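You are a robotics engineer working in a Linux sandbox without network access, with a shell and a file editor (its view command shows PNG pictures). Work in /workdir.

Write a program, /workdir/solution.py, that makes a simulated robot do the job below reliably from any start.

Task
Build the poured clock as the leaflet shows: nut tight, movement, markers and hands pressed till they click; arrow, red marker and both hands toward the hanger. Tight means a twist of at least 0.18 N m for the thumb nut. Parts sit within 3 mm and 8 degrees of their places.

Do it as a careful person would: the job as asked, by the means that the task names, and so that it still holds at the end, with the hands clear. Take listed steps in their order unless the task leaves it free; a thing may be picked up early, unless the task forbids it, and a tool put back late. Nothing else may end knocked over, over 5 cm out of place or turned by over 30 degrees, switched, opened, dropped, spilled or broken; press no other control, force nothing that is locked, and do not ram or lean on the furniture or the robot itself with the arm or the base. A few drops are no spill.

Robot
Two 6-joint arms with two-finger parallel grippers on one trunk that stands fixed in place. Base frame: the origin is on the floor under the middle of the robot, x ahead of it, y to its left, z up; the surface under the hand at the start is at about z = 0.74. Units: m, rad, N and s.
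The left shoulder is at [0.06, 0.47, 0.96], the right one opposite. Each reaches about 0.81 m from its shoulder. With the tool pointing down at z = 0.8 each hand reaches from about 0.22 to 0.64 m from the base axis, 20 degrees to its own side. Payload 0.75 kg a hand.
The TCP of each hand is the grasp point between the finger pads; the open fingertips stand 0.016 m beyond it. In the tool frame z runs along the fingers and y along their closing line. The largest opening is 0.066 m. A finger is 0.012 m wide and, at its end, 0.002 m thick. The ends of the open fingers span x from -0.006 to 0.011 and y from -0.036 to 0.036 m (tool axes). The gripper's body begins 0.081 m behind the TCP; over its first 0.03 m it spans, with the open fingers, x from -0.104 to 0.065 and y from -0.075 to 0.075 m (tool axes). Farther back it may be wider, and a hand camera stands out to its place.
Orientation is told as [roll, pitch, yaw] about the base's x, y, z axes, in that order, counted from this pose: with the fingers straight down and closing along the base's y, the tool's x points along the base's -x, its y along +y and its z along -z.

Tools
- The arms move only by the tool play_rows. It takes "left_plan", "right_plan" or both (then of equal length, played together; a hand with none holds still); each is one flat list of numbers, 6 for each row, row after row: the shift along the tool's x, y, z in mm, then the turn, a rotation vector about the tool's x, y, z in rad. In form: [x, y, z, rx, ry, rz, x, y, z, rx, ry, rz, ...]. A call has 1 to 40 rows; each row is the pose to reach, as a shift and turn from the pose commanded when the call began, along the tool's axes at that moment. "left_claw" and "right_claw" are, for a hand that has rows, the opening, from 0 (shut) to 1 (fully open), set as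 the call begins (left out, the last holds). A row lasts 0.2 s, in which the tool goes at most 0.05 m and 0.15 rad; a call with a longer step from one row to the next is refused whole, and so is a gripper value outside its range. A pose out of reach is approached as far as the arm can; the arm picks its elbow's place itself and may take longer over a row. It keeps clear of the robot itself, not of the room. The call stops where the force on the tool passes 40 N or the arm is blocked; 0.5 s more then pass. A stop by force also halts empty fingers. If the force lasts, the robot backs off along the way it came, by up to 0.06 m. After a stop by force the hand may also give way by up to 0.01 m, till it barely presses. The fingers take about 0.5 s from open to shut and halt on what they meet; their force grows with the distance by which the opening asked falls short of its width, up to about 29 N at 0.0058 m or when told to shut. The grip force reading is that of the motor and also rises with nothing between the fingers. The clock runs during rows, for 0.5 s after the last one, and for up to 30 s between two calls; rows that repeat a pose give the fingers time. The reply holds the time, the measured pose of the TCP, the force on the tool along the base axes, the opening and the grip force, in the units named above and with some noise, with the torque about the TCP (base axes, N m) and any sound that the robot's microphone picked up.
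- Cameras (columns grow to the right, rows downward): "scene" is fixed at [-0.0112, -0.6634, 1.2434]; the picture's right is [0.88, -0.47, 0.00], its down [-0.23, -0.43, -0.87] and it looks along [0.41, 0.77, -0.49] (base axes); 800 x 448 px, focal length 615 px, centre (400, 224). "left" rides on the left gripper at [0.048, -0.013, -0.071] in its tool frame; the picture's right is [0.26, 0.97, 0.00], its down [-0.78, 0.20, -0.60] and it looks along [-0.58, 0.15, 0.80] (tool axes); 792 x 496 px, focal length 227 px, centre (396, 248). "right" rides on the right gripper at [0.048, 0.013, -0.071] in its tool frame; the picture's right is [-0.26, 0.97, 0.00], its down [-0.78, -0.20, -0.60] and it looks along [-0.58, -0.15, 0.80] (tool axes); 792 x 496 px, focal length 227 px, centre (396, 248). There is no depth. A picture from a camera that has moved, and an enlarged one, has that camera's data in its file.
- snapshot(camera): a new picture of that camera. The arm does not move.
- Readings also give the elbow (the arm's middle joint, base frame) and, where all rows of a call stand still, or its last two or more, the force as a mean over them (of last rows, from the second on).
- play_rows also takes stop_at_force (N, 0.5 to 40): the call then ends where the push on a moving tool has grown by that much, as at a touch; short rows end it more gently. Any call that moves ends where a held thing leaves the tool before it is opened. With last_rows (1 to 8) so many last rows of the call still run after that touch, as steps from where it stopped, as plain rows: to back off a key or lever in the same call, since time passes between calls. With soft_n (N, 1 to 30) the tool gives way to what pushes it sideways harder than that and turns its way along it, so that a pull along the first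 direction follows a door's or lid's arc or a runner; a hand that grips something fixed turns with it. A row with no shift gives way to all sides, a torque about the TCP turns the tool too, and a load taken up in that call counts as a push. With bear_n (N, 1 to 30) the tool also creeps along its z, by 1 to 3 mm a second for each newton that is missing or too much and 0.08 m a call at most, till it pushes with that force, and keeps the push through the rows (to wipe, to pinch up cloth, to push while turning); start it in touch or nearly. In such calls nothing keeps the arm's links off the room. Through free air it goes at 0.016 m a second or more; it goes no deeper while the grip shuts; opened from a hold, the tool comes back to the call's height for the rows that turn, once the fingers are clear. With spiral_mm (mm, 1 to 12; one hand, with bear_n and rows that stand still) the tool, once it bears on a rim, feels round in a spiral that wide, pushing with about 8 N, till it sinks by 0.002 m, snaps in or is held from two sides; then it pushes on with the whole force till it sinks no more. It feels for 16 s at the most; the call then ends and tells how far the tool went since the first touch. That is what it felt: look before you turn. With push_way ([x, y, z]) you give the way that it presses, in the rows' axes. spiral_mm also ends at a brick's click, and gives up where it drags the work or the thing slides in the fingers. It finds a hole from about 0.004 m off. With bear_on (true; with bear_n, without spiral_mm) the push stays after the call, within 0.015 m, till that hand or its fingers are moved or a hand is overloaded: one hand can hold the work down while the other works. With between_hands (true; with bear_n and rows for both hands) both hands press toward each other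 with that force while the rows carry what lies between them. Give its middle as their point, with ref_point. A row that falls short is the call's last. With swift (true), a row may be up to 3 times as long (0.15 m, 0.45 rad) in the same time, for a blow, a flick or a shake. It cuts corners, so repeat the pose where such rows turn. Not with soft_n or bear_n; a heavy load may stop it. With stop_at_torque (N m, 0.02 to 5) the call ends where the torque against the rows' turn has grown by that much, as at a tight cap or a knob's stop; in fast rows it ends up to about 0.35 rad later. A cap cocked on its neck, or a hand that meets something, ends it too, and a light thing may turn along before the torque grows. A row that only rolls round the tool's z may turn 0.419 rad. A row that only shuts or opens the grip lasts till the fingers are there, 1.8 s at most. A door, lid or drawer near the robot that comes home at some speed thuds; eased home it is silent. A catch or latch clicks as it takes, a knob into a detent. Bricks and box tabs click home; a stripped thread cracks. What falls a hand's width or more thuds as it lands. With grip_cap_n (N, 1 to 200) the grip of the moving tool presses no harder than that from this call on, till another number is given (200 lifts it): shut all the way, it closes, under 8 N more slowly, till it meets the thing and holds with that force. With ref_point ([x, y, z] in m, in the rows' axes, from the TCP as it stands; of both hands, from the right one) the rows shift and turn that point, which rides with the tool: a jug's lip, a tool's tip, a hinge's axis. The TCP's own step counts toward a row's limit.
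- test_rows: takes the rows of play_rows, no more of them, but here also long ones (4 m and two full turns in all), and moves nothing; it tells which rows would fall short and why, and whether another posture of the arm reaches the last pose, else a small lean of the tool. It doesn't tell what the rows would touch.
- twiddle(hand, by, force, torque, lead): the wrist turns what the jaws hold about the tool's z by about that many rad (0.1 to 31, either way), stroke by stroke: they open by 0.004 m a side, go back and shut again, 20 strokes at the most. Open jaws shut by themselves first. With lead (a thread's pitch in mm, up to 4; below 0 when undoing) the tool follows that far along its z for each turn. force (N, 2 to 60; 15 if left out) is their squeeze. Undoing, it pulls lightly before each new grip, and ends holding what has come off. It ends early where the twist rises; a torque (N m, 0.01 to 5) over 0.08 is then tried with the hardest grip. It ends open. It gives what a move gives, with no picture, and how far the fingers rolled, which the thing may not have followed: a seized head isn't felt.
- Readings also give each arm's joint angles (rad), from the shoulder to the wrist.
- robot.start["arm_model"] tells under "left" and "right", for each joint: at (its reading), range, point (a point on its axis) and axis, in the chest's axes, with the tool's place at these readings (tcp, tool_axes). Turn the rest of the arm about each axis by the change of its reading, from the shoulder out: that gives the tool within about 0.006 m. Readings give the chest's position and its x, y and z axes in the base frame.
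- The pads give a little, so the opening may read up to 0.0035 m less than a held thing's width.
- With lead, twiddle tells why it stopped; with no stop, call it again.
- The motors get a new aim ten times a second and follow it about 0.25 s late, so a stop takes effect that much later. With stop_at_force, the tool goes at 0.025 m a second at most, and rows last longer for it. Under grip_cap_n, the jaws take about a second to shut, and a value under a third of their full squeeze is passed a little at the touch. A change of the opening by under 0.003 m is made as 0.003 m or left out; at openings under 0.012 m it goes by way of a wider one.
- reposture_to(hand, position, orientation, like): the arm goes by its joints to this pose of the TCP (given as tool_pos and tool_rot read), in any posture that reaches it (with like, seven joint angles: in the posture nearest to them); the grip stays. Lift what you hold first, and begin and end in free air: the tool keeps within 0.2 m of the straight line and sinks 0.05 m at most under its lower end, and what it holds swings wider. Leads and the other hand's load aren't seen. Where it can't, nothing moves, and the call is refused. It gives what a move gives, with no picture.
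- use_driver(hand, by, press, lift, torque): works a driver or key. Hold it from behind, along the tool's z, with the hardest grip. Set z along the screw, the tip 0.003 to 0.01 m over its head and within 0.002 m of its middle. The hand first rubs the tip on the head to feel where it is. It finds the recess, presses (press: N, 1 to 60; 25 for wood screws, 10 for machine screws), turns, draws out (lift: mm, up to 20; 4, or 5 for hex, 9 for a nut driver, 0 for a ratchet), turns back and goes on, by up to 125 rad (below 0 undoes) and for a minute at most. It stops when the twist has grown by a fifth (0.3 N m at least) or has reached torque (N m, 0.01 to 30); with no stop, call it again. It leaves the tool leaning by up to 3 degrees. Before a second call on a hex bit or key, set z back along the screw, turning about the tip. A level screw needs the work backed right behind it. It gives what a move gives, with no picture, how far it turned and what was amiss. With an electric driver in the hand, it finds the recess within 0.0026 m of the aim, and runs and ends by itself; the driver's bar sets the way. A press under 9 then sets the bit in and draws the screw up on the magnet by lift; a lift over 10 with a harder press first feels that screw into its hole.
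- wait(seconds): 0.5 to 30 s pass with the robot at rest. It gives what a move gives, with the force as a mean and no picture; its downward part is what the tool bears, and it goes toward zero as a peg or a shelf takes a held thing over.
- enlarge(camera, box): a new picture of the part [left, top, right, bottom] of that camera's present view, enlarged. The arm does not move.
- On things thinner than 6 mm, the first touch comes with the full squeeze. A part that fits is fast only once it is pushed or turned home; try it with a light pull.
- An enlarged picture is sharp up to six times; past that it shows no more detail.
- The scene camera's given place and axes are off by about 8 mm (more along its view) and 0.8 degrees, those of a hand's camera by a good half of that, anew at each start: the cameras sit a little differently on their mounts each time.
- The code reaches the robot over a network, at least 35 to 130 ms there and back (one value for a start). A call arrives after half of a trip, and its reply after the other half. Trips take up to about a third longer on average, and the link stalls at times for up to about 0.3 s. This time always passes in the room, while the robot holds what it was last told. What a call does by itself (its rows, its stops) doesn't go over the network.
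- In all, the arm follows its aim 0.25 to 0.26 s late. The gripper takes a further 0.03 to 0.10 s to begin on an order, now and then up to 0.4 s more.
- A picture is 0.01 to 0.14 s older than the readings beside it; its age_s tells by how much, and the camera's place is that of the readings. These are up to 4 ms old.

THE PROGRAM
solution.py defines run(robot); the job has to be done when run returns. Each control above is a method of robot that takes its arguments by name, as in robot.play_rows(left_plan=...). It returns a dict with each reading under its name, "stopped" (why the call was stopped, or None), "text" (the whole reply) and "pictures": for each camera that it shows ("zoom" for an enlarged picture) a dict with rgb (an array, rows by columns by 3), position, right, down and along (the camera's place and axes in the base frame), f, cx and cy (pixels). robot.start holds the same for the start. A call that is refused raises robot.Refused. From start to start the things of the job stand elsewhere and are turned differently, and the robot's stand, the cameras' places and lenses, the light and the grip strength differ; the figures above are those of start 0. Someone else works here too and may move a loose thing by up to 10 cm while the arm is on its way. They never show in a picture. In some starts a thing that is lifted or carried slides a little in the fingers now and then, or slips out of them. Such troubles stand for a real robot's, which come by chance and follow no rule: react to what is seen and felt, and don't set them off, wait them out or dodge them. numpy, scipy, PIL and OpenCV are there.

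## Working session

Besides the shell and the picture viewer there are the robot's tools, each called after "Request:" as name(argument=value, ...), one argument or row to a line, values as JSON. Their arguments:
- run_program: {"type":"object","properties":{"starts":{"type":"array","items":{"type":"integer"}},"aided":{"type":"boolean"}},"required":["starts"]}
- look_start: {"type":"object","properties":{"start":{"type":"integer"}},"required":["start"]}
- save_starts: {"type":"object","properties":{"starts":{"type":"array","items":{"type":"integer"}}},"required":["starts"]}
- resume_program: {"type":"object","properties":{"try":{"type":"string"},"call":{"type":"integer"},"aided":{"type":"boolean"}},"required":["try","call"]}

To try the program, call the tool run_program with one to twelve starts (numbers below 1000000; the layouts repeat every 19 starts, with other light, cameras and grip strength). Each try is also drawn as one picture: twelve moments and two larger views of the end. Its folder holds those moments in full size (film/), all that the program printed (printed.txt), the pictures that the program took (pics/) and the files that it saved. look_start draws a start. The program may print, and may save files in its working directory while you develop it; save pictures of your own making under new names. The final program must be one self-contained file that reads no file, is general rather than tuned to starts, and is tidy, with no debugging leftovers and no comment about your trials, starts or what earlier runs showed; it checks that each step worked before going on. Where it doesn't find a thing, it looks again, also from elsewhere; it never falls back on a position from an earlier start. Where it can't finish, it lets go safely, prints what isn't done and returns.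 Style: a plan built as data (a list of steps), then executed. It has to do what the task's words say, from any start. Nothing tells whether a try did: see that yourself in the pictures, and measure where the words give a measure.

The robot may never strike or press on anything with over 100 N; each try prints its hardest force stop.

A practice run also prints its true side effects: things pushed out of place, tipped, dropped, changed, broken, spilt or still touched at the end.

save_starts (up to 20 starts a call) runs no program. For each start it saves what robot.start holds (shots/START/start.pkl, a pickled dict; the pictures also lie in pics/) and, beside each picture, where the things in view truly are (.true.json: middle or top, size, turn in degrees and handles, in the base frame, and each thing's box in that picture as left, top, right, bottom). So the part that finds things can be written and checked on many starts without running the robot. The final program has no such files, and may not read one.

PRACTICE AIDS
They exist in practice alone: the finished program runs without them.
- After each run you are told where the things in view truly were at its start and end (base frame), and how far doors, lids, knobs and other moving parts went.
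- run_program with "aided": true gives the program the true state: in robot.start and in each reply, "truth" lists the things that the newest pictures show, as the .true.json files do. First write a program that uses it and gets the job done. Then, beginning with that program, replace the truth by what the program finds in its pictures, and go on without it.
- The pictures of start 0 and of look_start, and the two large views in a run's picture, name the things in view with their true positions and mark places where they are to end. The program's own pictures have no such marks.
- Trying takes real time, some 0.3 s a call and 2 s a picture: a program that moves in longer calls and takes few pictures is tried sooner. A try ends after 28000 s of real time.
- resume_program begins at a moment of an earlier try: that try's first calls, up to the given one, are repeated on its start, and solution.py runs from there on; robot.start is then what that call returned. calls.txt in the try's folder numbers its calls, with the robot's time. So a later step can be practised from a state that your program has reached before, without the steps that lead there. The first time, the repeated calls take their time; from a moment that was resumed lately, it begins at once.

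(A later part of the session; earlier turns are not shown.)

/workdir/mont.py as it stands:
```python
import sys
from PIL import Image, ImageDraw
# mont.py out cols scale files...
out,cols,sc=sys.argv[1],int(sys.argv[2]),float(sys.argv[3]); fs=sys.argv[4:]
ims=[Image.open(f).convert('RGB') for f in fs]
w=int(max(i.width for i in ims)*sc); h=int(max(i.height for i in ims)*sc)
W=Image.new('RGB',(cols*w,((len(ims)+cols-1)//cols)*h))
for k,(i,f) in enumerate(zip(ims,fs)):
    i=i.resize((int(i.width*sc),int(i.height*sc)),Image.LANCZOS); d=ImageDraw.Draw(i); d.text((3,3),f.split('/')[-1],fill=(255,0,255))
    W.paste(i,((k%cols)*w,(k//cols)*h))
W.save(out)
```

View /workdir/pics/m.png

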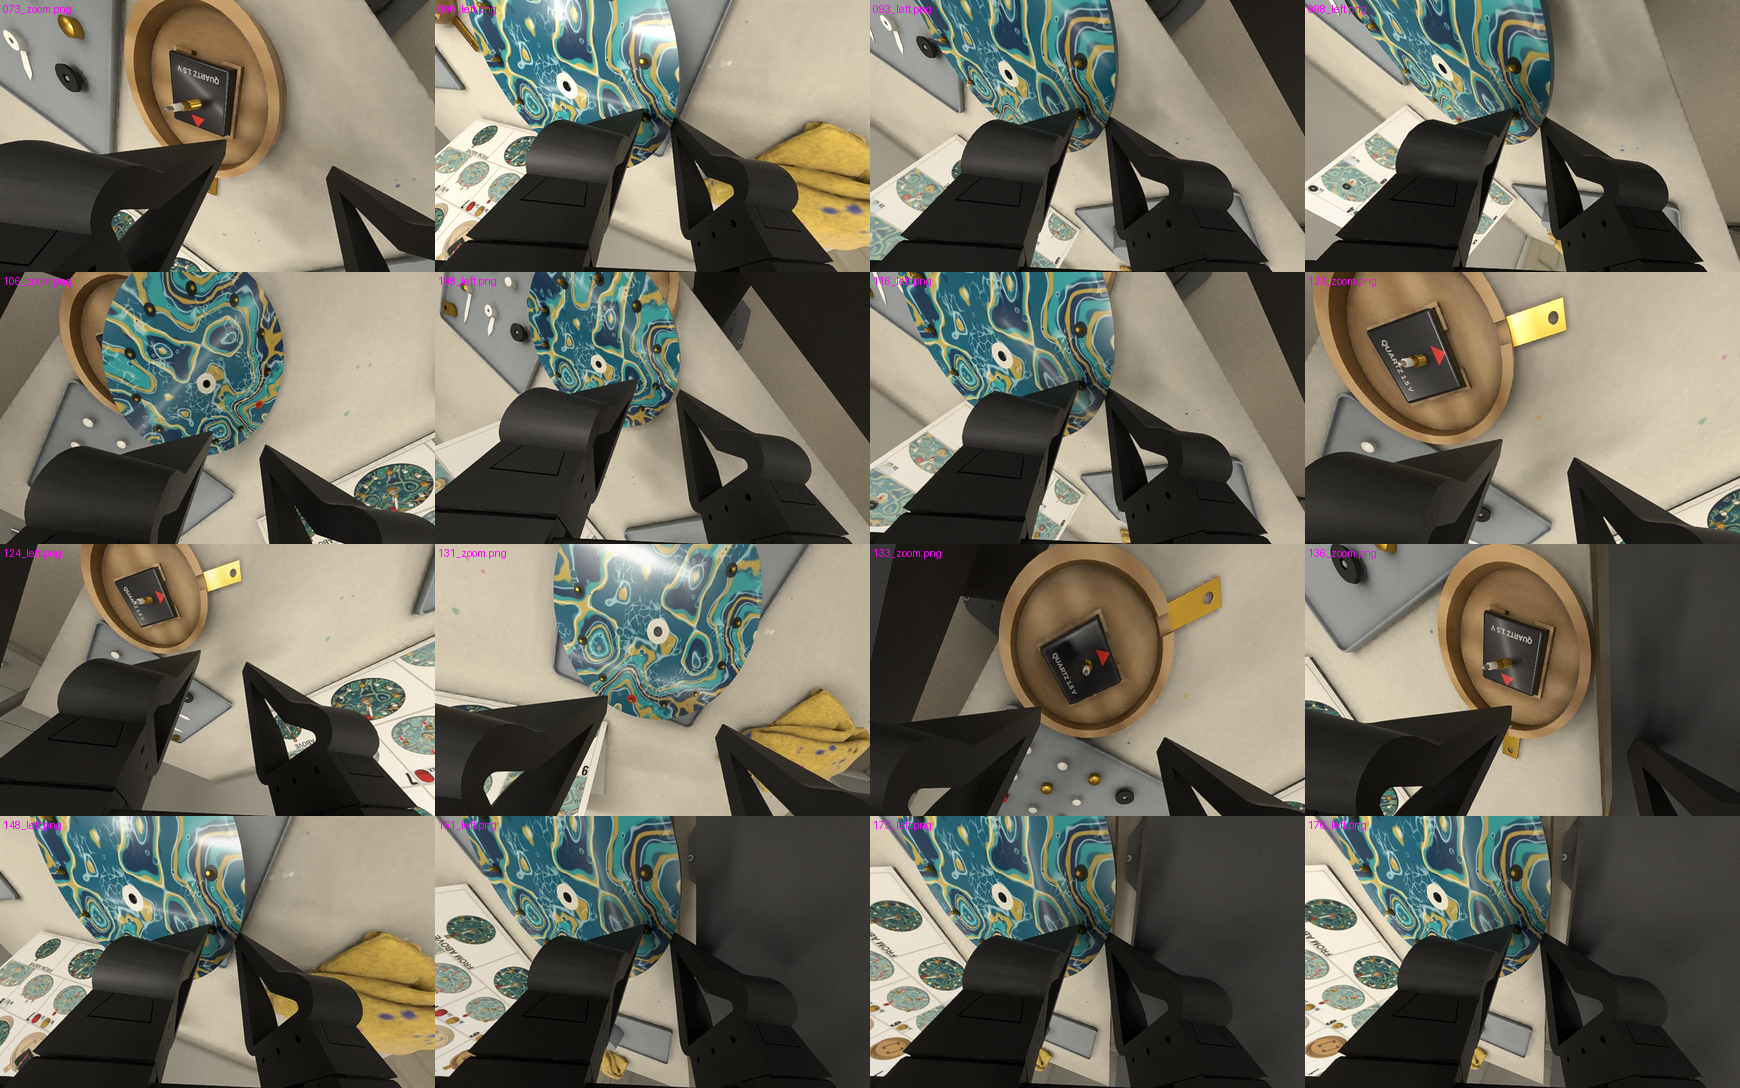

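```bash
cd /workdir && d=runs/047_start72/pics; ls $d/*.png | sed 's/.*\///' | sort -n | tail -62 | tr '\n' ' '; F=$(ls $d/*.png | sort -t/ -k4 -n | tail -56 | head -16); python3 mont.py pics/m.png 4 0.55 $F
```

```text
307_zoom.png 318_zoom.png 327_zoom.png 334_zoom.png 345_zoom.png 354_zoom.png 360_zoom.png 370_zoom.png 379_zoom.png 387_zoom.png 395_zoom.png 403_zoom.png 413_zoom.png 421_zoom.png 430_zoom.png 437_zoom.png 446_zoom.png 453_zoom.png 461_zoom.png 469_zoom.png 475_zoom.png 483_zoom.png 499_zoom.png 507_zoom.png 516_zoom.png 529_zoom.png 533_zoom.png 535_zoom.png 538_zoom.png 542_zoom.png 546_zoom.png 548_zoom.png 552_zoom.png 556_zoom.png 560_zoom.png 562_zoom.png 565_zoom.png 568_zoom.png 573_zoom.png 575_zoom.png 578_zoom.png 581_zoom.png 585_zoom.png 588_zoom.png 591_zoom.png 594_zoom.png 599_zoom.png 601_zoom.png 604_zoom.png 608_zoom.png 612_zoom.png 614_zoom.png 617_zoom.png 620_zoom.png 624_zoom.png 626_zoom.png 630_zoom.png 633_zoom.png 637_zoom.png 639_zoom.png 642_zoom.png 645_zoom.png 
```

View /workdir/pics/m.png

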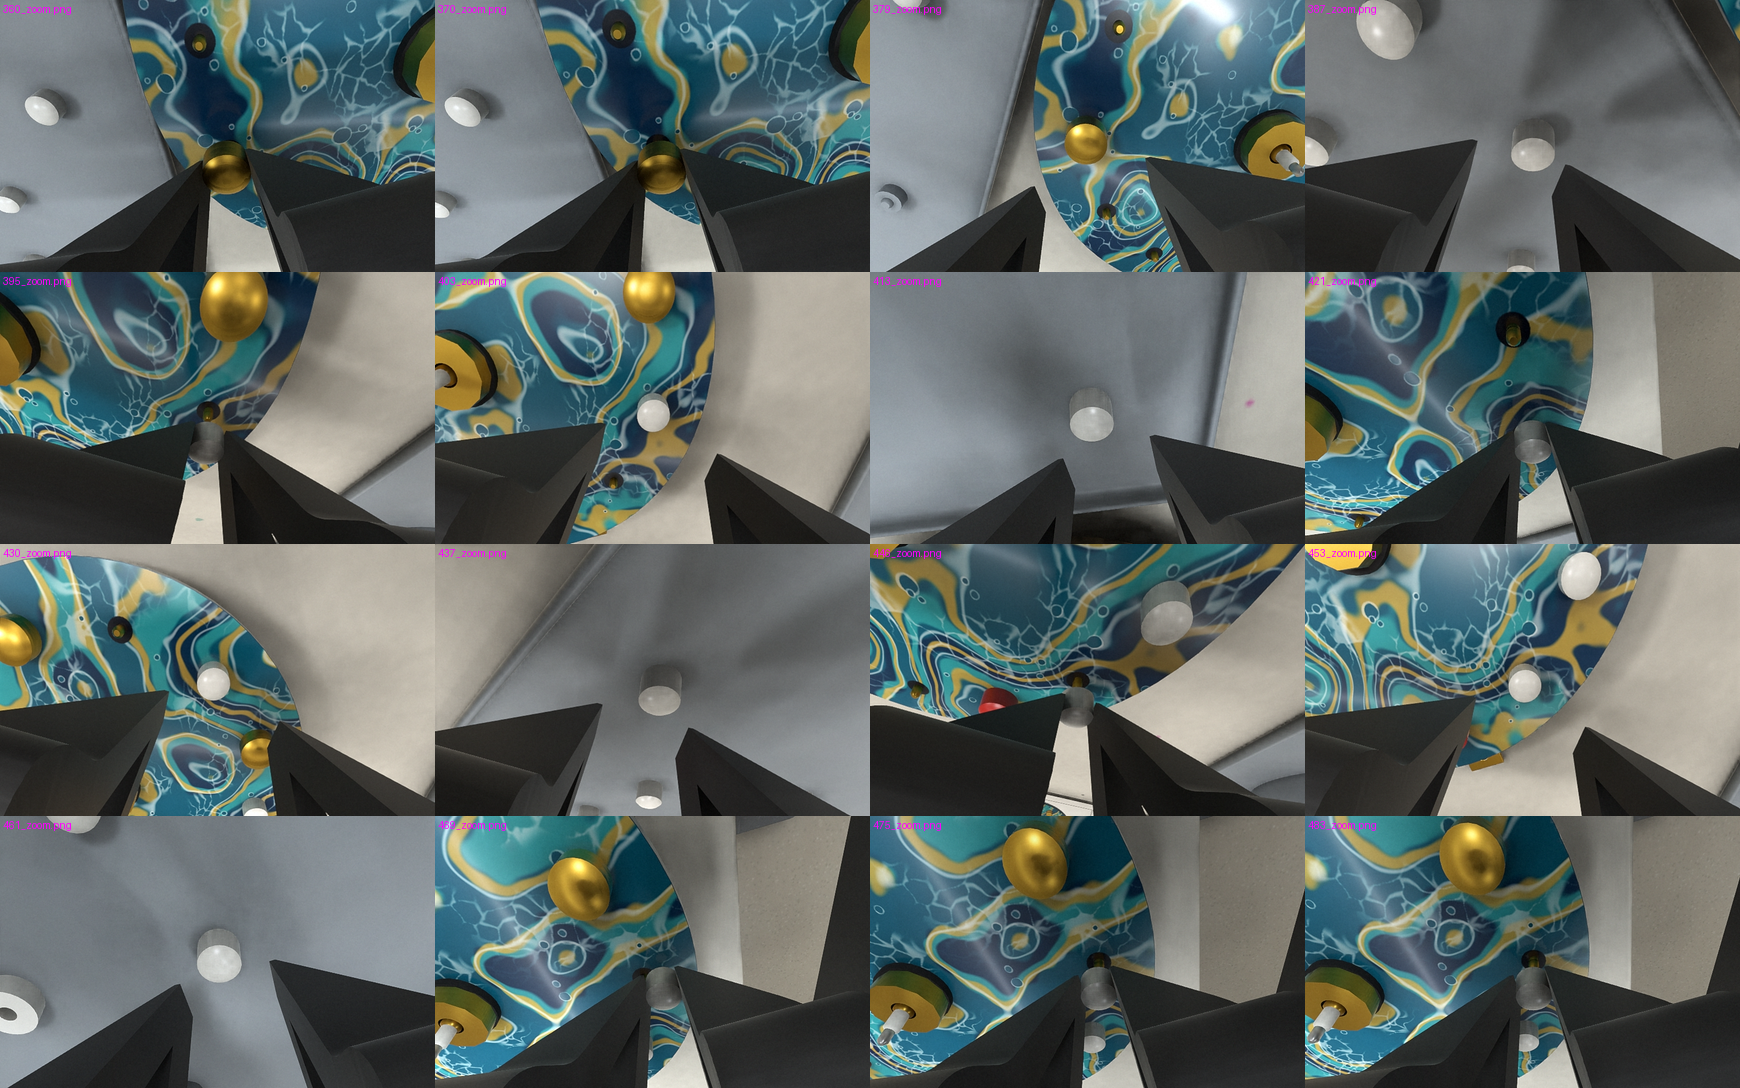

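```bash
cd /workdir && d=runs/047_start72/pics; python3 mont.py pics/m.png 3 0.72 $d/507_zoom.png $d/516_zoom.png $d/529_zoom.png $d/533_zoom.png $d/535_zoom.png $d/538_zoom.png $d/542_zoom.png $d/546_zoom.png $d/548_zoom.png $d/552_zoom.png $d/556_zoom.png $d/568_zoom.png; awk '$1>=450 && $1<=500 {printf "%s %s %s;", $1,$2,$4}' runs/047_start72/calls.txt
```

```text
450 591.7 play_rows;451 595.5 play_rows;452 598.3 play_rows;453 598.4 enlarge;454 599.9 play_rows;455 600.6 play_rows;456 601.6 play_rows;457 603.4 play_rows;458 604.4 play_rows;459 607.5 play_rows;460 612.1 play_rows;461 612.2 enlarge;462 613.0 play_rows;463 614.0 play_rows;464 614.8 play_rows;465 615.6 play_rows;466 616.3 play_rows;467 617.1 play_rows;468 618.1 play_rows;469 620.9 play_rows;470 620.9 enlarge;471 622.0 play_rows;472 622.8 play_rows;473 623.6 play_rows;474 624.3 play_rows;475 625.4 play_rows;476 626.4 play_rows;477 627.1 play_rows;478 628.1 play_rows;479 629.1 play_rows;480 632.9 play_rows;481 635.7 play_rows;482 635.8 enlarge;483 637.5 play_rows;484 638.5 play_rows;485 640.4 play_rows;486 640.5 enlarge;487 642.4 play_rows;488 642.5 enlarge;489 645.8 play_rows;490 648.8 play_rows;491 648.8 enlarge;492 665.1 play_rows;493 668.2 play_rows;494 668.3 enlarge;495 670.5 play_rows;496 671.6 play_rows;497 672.6 play_rows;498 672.6 enlarge;499 674.9 play_rows;500 674.9 enlarge;
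```

View /workdir/pics/m.png

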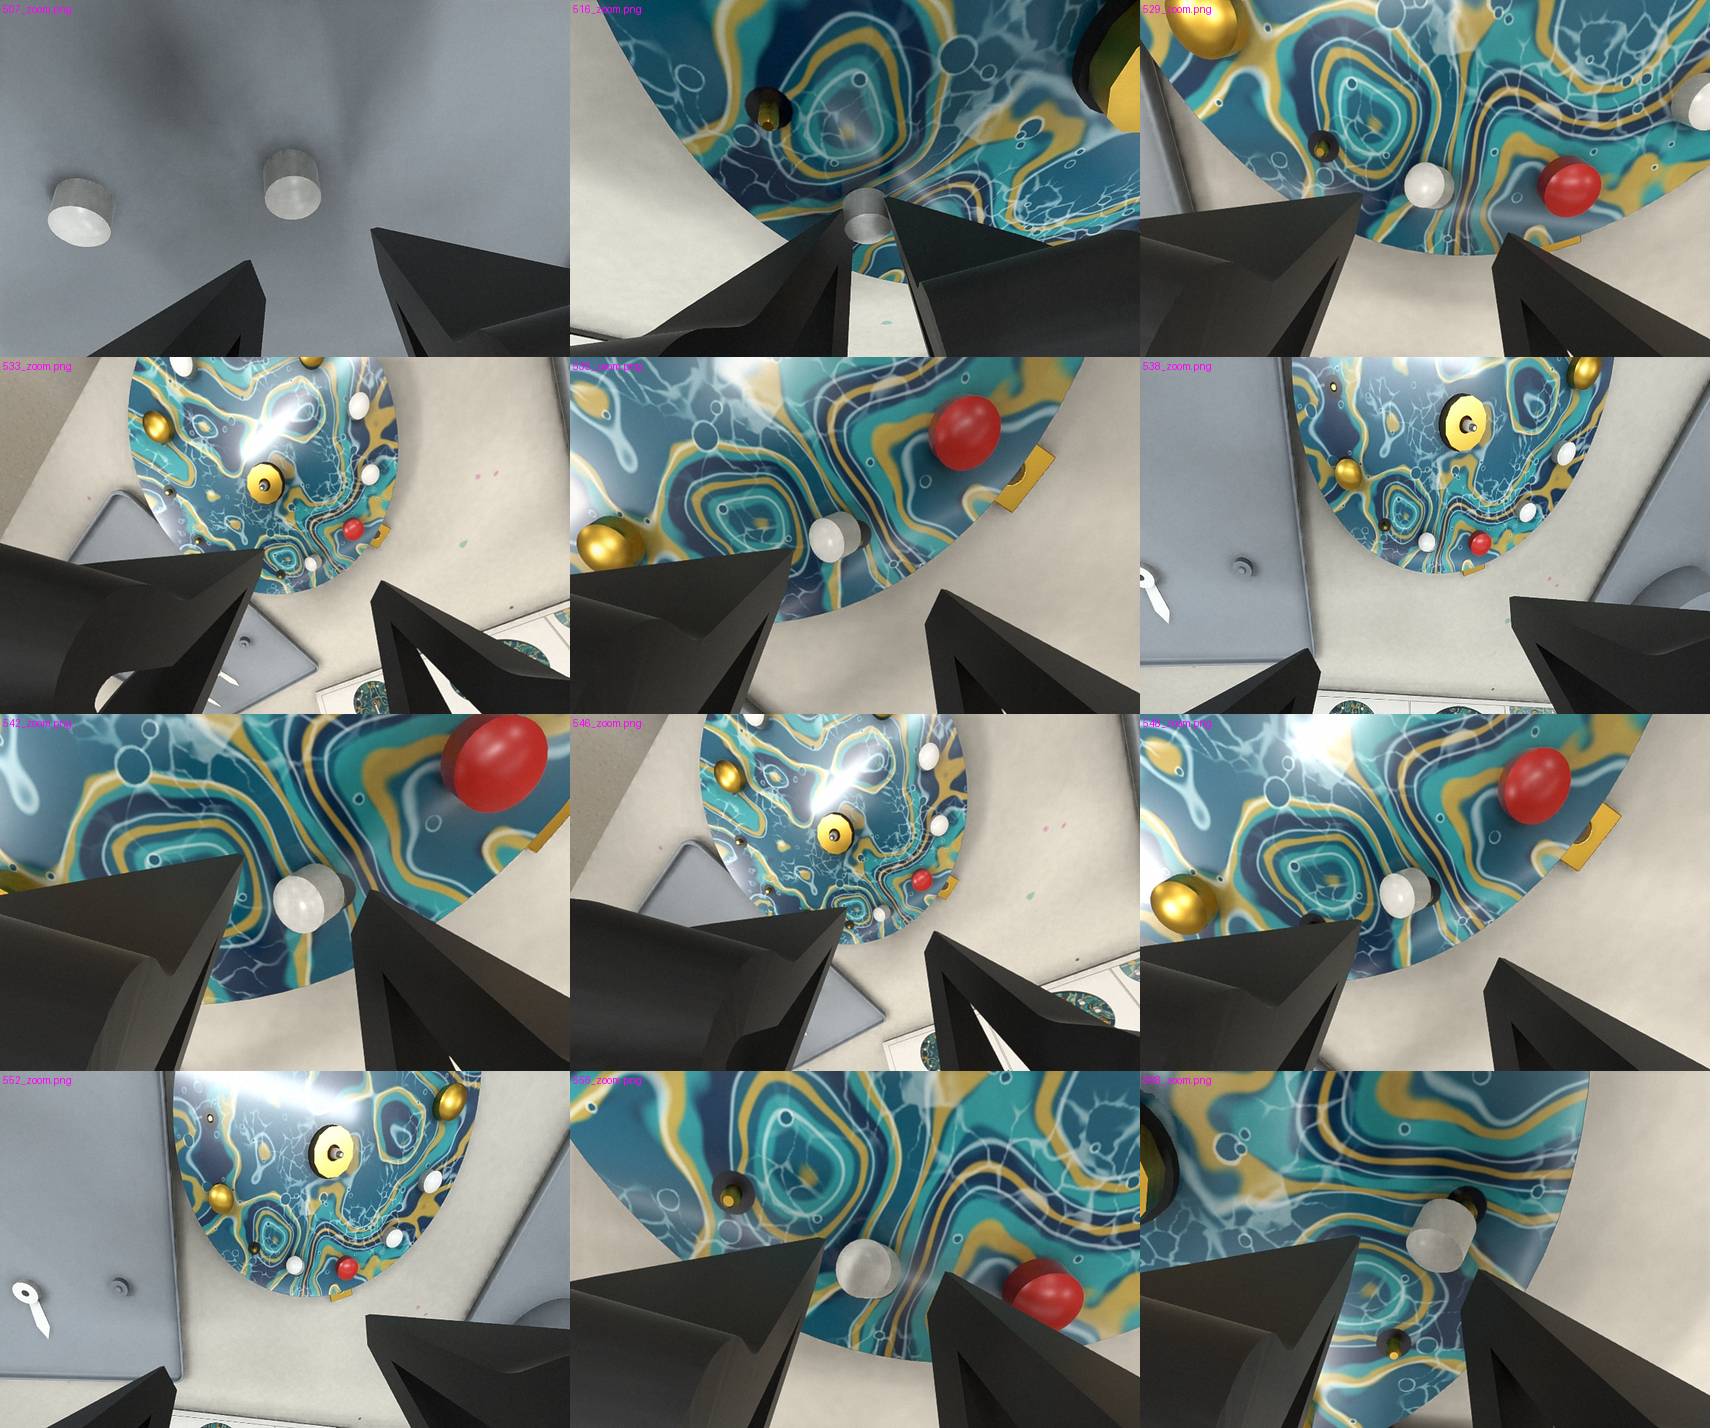

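```bash
cd /workdir && ls && wc -l src/*.py && cat build.sh && cat src/z_plan.py && cat src/g_steps.py
```

```text
__pycache__
an1.py
an2.py
an3.py
an4.py
an5.py
an6.py
an6b.py
an6c.py
an7.py
build.sh
dev
mont.py
pics
runs
shots
solution.py
solution_clean_v8.py
src
src_v1
src_v2
src_v3
src_v4
src_v5
src_v6
src_v7
src_v8
start0
survey.py
t1.py
t2.py
   118 src/a_geom.py
   305 src/c_view.py
   196 src/d1_dial.py
   179 src/d2_things.py
   332 src/e_arm.py
   261 src/f_cell.py
   307 src/g_steps.py
   453 src/h_parts.py
    51 src/z_plan.py
  2202 total
#!/bin/bash
# ./build.sh            -> final solution.py
# ./build.sh dev/x.py   -> solution.py with harness + experiment
cd /workdir
if [ -z "$1" ]; then cat src/*.py > solution.py; else cat src/*.py dev/harness.py "$@" > solution.py; fi
python3 -m py_compile solution.py && wc -l solution.py


# ---------------------------------------------------------------- the plan

PLAN = [
    ("find the cameras on the hands", find_cameras),
    ("study the dial", study_dial),
    ("set the case ready", place_case),
    ("press the movement into the case", insert_movement),
    ("lay the dial on the case", mount_dial),
    ("bring the arms into line", align_arms),
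    ("slip on the washer", slip_on, WASHER, 0.0),
    ("slip on the thumb nut", slip_on, NUT, 11.5 * MM),
    ("tighten the thumb nut", tighten_nut),
    ("press on the red marker", press_marker, RED_MARKER, 12),
    *[(f"press on the brass marker at {hour}", press_marker, BRASS_MARKER, hour) for hour in (9, 6, 3)],
    *[(f"press on the white marker at {hour}", press_marker, WHITE_MARKER, hour) for hour in (10, 8, 11, 7, 1, 5, 2, 4)],
    ("press on the hour hand", press_hand, HOUR_HAND, 14.5 * MM, 9 * MM),
    ("press on the minute hand", press_hand, MINUTE_HAND, 23.6 * MM, 6 * MM),
]
TRIES = 10
# A fit to a useless picture can also fail in its arithmetic.
SETBACKS = (Trouble, ValueError, IndexError, cv2.error)


def carry_out(cell, name, action, *arguments):
    cell.last_seen, cell.tried, cell.turns = None, [], []
    for attempt in range(TRIES):
        try:
            cell.troubled = attempt > 0
            action(cell, *arguments)
            return True
        except SETBACKS as trouble:
            print(f"{name}: {trouble}")
        try:
            cell.recover()
        except SETBACKS as trouble:
            print(f"{name}: {trouble}")
    return False


def run(robot):
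    cell = Cell(robot)
    for number, step in enumerate(PLAN):
        if not carry_out(cell, *step):
            print("Not done:", "; ".join(name for name, *_ in PLAN[number:]))
            break
    else:
        print("The clock is built.")
    for arm in cell.arms:
        carry_out(cell, "take the hands away", Cell.park, arm)


# ---------------------------------------------------------------- the case, the movement and the dial

WORK = 0.335


def find_cameras(cell):
    """Measures where each camera sits on its gripper."""
    for arm in cell.arms:
        arm.mount = find_mount(View(cell.robot.start["pictures"][arm.side], arm), arm.nominal_mount)[0]


def calibrate(cell, arm, height, views):
    """Learns an arm's errors from views of the dial, each given by distance, twist and pitch."""
    for view in views:
        travel(arm, viewing_pose(arm, cell.dial[:3, 3], *view))
        seen = cell.pattern.find(arm.look(cell.dial[:3, 3], 1.3 * DIAL_RADIUS), cell.dial, (20, 20, 15, 6, 6, 20))
        if not seen:
            arm.sightings.clear()
            raise Trouble("the dial is not to be seen")
        arm.learn(seen, height, "dial")
        cell.pattern.add(seen)
        cell.dial = levelled(seen.pose, height)


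def find_dial(cell):
    spots = [(0.45, 0.40), (0.45, 0.22), (0.42, 0.55), (0.45, 0.0)]
    return cell.search(cell.use(cell.left), "dial", spots, STAND_FACE, dial_places, fit_dial, DIAL_RADIUS)


def study_dial(cell):
    """Learns the dial's pattern, and from it the left arm's errors."""
    seen = find_dial(cell)
    cell.pattern = Pattern(seen)
    cell.left.learn(seen, STAND_FACE, "dial")
    cell.dial = cell.stand = levelled(seen.pose, STAND_FACE)
    calibrate(cell, cell.left, STAND_FACE, [(0.17, 0, 0), (0.17, 1.6, 0), (0.17, -1.6, 0), (0.2, 0, 0.5)])


def locator(arm, name, shape, places, fit, size):
    """A function that finds a thing again from where the arm stands."""
    def locate(guess):
        view = arm.look(guess[:3, 3], size)
        seen = fit_placed(view, shape, guess, [4, 4, 3, 1, 1, 3], 4 * MM)
        if seen.quality > 0.7 and seen.count > 60:
            return resting(seen.pose)
        for place in places(arm.look(), guess[:3, 3], size + 0.1)[:2]:
            seen = fit(arm.look(place, size + 0.02), place)
            if seen:
                return resting(seen.pose)
        raise Trouble(f"the {name} is no longer where it was")
    return locate


def find_case(cell):
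    spots = [(0.42, 0.10), (0.40, -0.05), (0.36, 0.25), (0.52, 0.10)]
    if cell.case is not None:
        spots.insert(0, cell.case[:2, 3])
    cell.case = level_at(cell.search(cell.use(cell.left), "case", spots, TABLE, case_places, fit_case, 0.11).pose)


def tray_edge(cell):
    """Where (y) the tray of small parts begins, on the line across the table on which the clock is to stand."""
    arm, y = cell.left, cell.case[1, 3]
    spot = np.array([WORK + 0.04, y - 0.08, TRAY])
    travel(arm, viewing_pose(arm, spot, 0.33, -outward(arm, spot)), opening=arm.FULL_OPENING)
    plan = Plan(arm.look(), spot, 0.3, 3 * MM)
    band = plan.valid & (np.abs(plan.points[..., 0] - WORK) < 0.05) & (length(plan.points - cell.case[:3, 3]) > 0.09)
    table = plan.colours[band & (np.abs(plan.points[..., 1] - y) < 0.12)]
    against = plan.colours - np.median(table[table[:, 0] >= np.median(table[:, 0])], 0)
    tray = plan.points[(band & (against[..., 0] < -0.12) & (against @ WARM < -0.04)).sum(1) > 12, 0, 1]
    if not (tray < y).any():
        raise Trouble("the tray of small parts is not to be seen")
    return tray[tray < y].max()


def place_case(cell):
    """Sets the case where both arms reach it, with its hanger away from the robot."""
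    arm = cell.use(cell.left)
    find_case(cell)
    if cell.tray_edge is None:
        cell.tray_edge = tray_edge(cell)
    goal = level([WORK, max(cell.tray_edge + 0.105, -0.02), TABLE], 25 * DEG)

    def route(case, spot):
        """The hand's poses while it takes the case by its wall at a spot and moves it."""
        grasp = hand_pose(0.0705 * way(spot[0]) + 0.011 * UP, spot[0] + spot[1])
        middle, swing = [WORK + 0.02, goal[1, 3] + 0.05, TABLE], wrap(heading(goal) - heading(case))
        stations = [level(middle, heading(case) + swing * share) for share in np.linspace(0, 1, int(abs(swing) / 0.3) + 2)]
        return [pose @ grasp for pose in (case, *(raised(pose, 0.016) for pose in (case, *stations, goal)), goal)]

    def effort(spot):
        postures = [arm.posture(pose) for pose in route(cell.case, spot)]
        if any(joints is None for joints in postures):
            return np.inf
        rolls = np.array([joints[5] for joints in postures])
        return np.abs(rolls).max() + 10 * (np.abs(np.diff(rolls)).max() > np.pi) - 4 * min(joints[2] for joints in postures)

    spot = cell.choose("case", [(hour * 30 * DEG, side * np.pi / 2) for hour in range(1, 12) for side in (1, -1)], effort)
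    locate = locator(arm, "case", CASE, case_places, fit_case, 0.12)
    cell.case = approach(arm, cell.case, lambda pose: route(pose, spot)[0], [0.08, 0.028], 0.035, locate)
    if effort(spot) == np.inf:
        raise Trouble("the case is out of the hand's reach")
    grasp, *stations, last = route(cell.case, spot)
    take(arm, grasp, 9 * MM)
    arm.move(*stations, pace=0.02, free=False)
    arm.move(last, pace=0.008, free=False)
    cell.let_go(arm, 0.035)
    cell.case = goal
    look_at_case(cell)
    if length(gap(cell.case, goal)[:2]) > 0.02 or abs(gap(cell.case, goal)[5]) > 15 * DEG:
        raise Trouble("the case did not come along")


def look_at_case(cell):
    arm = cell.use(cell.left)
    travel(arm, viewing_pose(arm, cell.case[:3, 3], 0.22))
    try:
        cell.case = locator(arm, "case", CASE, case_places, fit_case, 0.12)(cell.case)
    except Trouble:
        find_case(cell)


def tuck_in(cell, corner):
    """Dips one corner of the held movement into the cradle, slides it against both walls there and lets the rest down."""
    load, arm = cell.load, cell.load.arm
    pivot = (28 * corner - [5, 0, 0]) * MM

    def tool_for(x, y, height, slant=7 * DEG):
        tipped = frame(turn(slant * np.cross(UP, corner)), pivot + (corner * [x, y, 0] + height * UP) * MM)
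        return load.tool_for(raised(cell.case, CASE_FLOOR) @ tipped @ frame(place=-pivot))

    if arm.posture(tool_for(2, 2, 2.5)) is None:
        return False
    arm.move(tool_for(-3, -3, 15), pace=0.02)
    view = arm.look()
    case = fit_placed(view, CASE, cell.case, [5, 5, 3, 0.3, 0.3, 3], 4 * MM, loops_of(view, MOVEMENT, load.refit(view).local))
    if case.quality < 0.5:
        raise Trouble("the case is no longer where it was")
    cell.case = level_at(case.pose)
    arm.settle(tool_for(-3, -3, 11), apply(load.held, pivot), 1.5 * MM, 2 * MM)
    arm.move(tool_for(-3, -3, 2.5), tool_for(1.5, -3, 2.5), tool_for(2, 2, 2.5), tool_for(3.5, 3.5, 1, 0), tool_for(3.5, 3.5, -2, 0),
             pace=0.0025, free=False)
    if load.height_over(cell.case) < CASE_FLOOR + 3.5 * MM:
        press(cell, arm, load.point, 20, 28)
    if not cell.clicked:
        arm.move(raised(arm.tool, 15 * MM), pace=0.008)
    return cell.clicked


def insert_movement(cell):
    """Takes the movement by two sides, tucks it into the case's cradle and presses it home."""
    arm = cell.use(cell.left)

    def grasp_for(pose, quarter):
        return pose @ hand_pose([-5 * MM, 0, 11 * MM], quarter * np.pi / 2)

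    def effort(quarter):
        reached = all(arm.posture(grasp_for(place, quarter)) is not None for place in (pose, raised(pose, 0.06), cell.case))
        return abs(quarter) if reached else np.inf

    if not cell.clicked:
        x, y = cell.dial[:2, 3]
        spots = [(x - 0.16, y), (x - 0.16, y - 0.15), (x - 0.16, y + 0.15), cell.case[:2, 3], (0.45, 0.2)]
        if cell.troubled:
            look_at_case(cell)
        pose = resting(cell.search(arm, "movement", spots, TRAY, movement_places, fit_movement, 0.04).pose)
        cell.last_seen = pose
        quarter = cell.choose("movement", [0, 1, -1, 2], effort)
        locate = locator(arm, "movement", MOVEMENT, movement_places, fit_movement, 0.05)
        pose = approach(arm, pose, lambda pose: grasp_for(pose, quarter), [0.06, 0.02], arm.FULL_OPENING, locate)
        take(arm, grasp_for(pose, quarter), 56 * MM)
        cell.load = load = Load(arm, "movement", MOVEMENT, pose)
        past_dial = length(np.linspace(pose[:2, 3], cell.case[:2, 3]) - cell.dial[:2, 3]).min() < 0.135
        travel(arm, load.tool_for(raised(cell.case, 0.04)), height=TRAVEL if past_dial or tilt(pose) else 0.79)
        if any(tuck_in(cell, np.array([x, y, 0])) for x, y in [(-1, -1), (1, -1), (-1, 1)] * 2):
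            cell.let_go(arm, arm.FULL_OPENING)
    cell.confirm_click("movement")


def look_at_dial(cell, arm, twist=0.0, pitch=0.0):
    """Finds the dial again by its pattern, wherever it has got to."""
    def fit(view, place):
        return cell.pattern.find(view, level(place, heading(cell.dial)), (20, 20, 20, 8, 8, 30))

    place = cell.dial[:3, 3]
    travel(cell.use(arm), viewing_pose(arm, apply(cell.dial, [0.02, 0, 0]), 0.22, twist, pitch))
    seen = fit(arm.look(apply(cell.dial, [0.015, 0, 0]), 0.125), place)
    if not seen:
        spots = [place[:2], cell.case[:2, 3], (0.42, 0.25), (0.45, 0.40)]
        seen = cell.search(arm, "dial", spots, TABLE + FACE, dial_places, fit, DIAL_RADIUS)
    cell.dial = seen.pose
    return seen.view


def dial_lies_right(cell):
    """The dial lies flat only with its key in the case's notch, and then its twelve points to the hanger."""
    view = look_at_dial(cell, cell.left)
    if length((cell.dial - cell.case)[:2, 3]) > 0.03:
        return False
    under = level([*cell.dial[:2, 3], cell.case[2, 3]], heading(cell.case))
    rim = loops_of(view, [Piece(drum(100, -6, 0, 72))], inverse(view.pose) @ cell.dial)
    hanger = fit_placed(view, HANGER, under, [0.5, 0.5, 0.5, 0.2, 0.2, 5], 5 * MM, rim)
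    cell.case = level_at(hanger.pose) if hanger.quality > 0.6 else under
    miss = gap(cell.dial, raised(cell.case, FACE))
    return abs(miss[2]) < 4 * MM and tilt(cell.dial) < 1.1 * DEG and abs(miss[5]) < 5 * DEG


def dial_grasp(hour):
    """The hand's pose on the dial with one finger on the rim and the other behind a pin."""
    side, hand = bearing(PINS[hour]), 1 if hour >= 6 else -1
    return hand_pose(87.7 * MM * way(side) - 1.6 * MM * UP, side - hand * np.pi / 2, lean=-hand * 18 * DEG)


def dial_effort(cell, hour):
    """How awkward it is to take the dial by a pin back to its stand; the outer finger needs room below the rim."""
    places = [cell.dial, raised(cell.dial, 0.05), levelled(cell.dial, 0.825), raised(cell.stand, 0.03)]
    if any(cell.left.posture(place @ dial_grasp(hour)) is None for place in places):
        return np.inf
    finger = apply(cell.dial, PINS[hour] * 1.35 - 8 * MM * UP)
    tops = [top for thing, radius, top in ((cell.stand, 0.055, STAND_FACE - 6 * MM), (cell.case, 0.088, TABLE + CASE_RIM))
            if length(finger[:2] - thing[:2, 3]) < radius]
    return max(max([TRAY, *tops]) + 4 * MM - finger[2], 0) / (2 * MM) + 0.3 * abs(hour - 9)


def see_dial(cell, view, spread=(8, 8, 3, 1, 1, 10)):
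    seen = cell.pattern.find(view, cell.dial, spread) or cell.pattern.find(view.arm.look(), cell.dial)
    if not seen:
        raise Trouble("the dial is not to be seen")
    cell.dial = seen.pose
    return seen


def carry_dial(cell, *places, **options):
    """Moves the held dial and measures anew how it sits in the fingers."""
    load = cell.load
    if places:
        load.arm.move(*map(load.tool_for, places), **options)
    cell.dial = load.pose
    load.held = see_dial(cell, load.arm.look(), (5, 5, 5, 5, 5, 5)).in_hand


def lift_dial(cell, hour):
    arm, grasp = cell.left, dial_grasp(hour)
    start = approach(arm, cell.dial, lambda pose: pose @ grasp, [0.05, 0.016], 0.036,
                     lambda guess: see_dial(cell, arm.look(), (20, 20, 8, 3, 3, 20)).pose)
    take(arm, start @ grasp, 24.7 * MM)
    if on_stand(start):
        cell.stand = start
    cell.load = Load(arm, "dial", DIAL, start)
    cell.load.origin = cell.stand
    carry_dial(cell, raised(start, 0.03), levelled(start, max(start[2, 3] + 0.035, 0.826)), pace=0.015)


def on_stand(dial):
    return tilt(dial) < 2 * DEG and abs(dial[2, 3] - STAND_FACE) < 6 * MM


def thread_dial(cell):
    """Brings the held dial's hole over the spindle's tip and lets it down, as far as the spindle's steps allow."""
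    load, seat = cell.load, raised(cell.case, FACE)
    for attempt in range(5):
        aim = shifted(seat, 2 * MM * min(attempt, 1) * way(1.6 * attempt))
        carry_dial(cell, raised(aim, 0.045), pace=0.012 if attempt else 0.03)
        goal = load.tool_for(raised(aim, 0.030))
        load.arm.line_up(goal, load.point, 10 * MM, 0.7 * MM)
        load.arm.lower(goal, load.point, 4 * MM)
        carry_dial(cell)
        if load.height_over(seat) < 28.5 * MM:
            for height in (16 * MM, 9 * MM, 1 * MM):
                carry_dial(cell, raised(aim, height), pace=0.003, free=False)
                if load.height_over(seat) > height + 3.5 * MM:
                    break
            return
    raise Trouble("the dial does not go over the spindle")


def mount_dial(cell):
    """Takes the dial by its nine o'clock pin and lays it on the case; a fallen dial first goes back on its stand."""
    arm = cell.use(cell.left)
    if cell.troubled:
        if dial_lies_right(cell):
            return
        if not on_stand(cell.dial):
            lift_dial(cell, cell.choose("dial", range(3, 12), lambda hour: dial_effort(cell, hour)))
            cell.put_down(cell.stand)
            cell.dial = cell.stand
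        look_at_case(cell)
    travel(arm, raised(cell.case, FACE + 0.045) @ dial_grasp(9), opening=arm.FULL_OPENING)
    cell.case = level_at(locator(arm, "case", CASE_OUTSIDE, case_places, fit_case, 0.12)(cell.case))
    lift_dial(cell, 9)
    thread_dial(cell)
    cell.let_go(arm, 0.04, 0.05)
    if not dial_lies_right(cell):
        raise Trouble("the dial does not lie right on the case")


def align_arms(cell):
    """Learns the right arm's errors from the mounted dial, and makes both arms agree on where it is."""
    arm, place = cell.use(cell.right), cell.dial[:2, 3]
    calibrate(cell, arm, TABLE + FACE, [(0.25, 0, 0), (0.17, 0, 0.5), (0.17, 1.2, 0), (0.17, -1.2, 0)])
    arm.errors[6:8] += place - cell.dial[:2, 3]
    cell.dial[:2, 3] = place
    edge = cell.tray_edge
    cell.spots = [np.array([x, edge + y, TRAY]) for x, y in
                  ((0.36, -0.10), (0.53, -0.10), (0.68, -0.12), (0.30, -0.15), (0.42, -0.28), (0.60, -0.28), (0.52, 0.05), (0.35, 0.1))]
```

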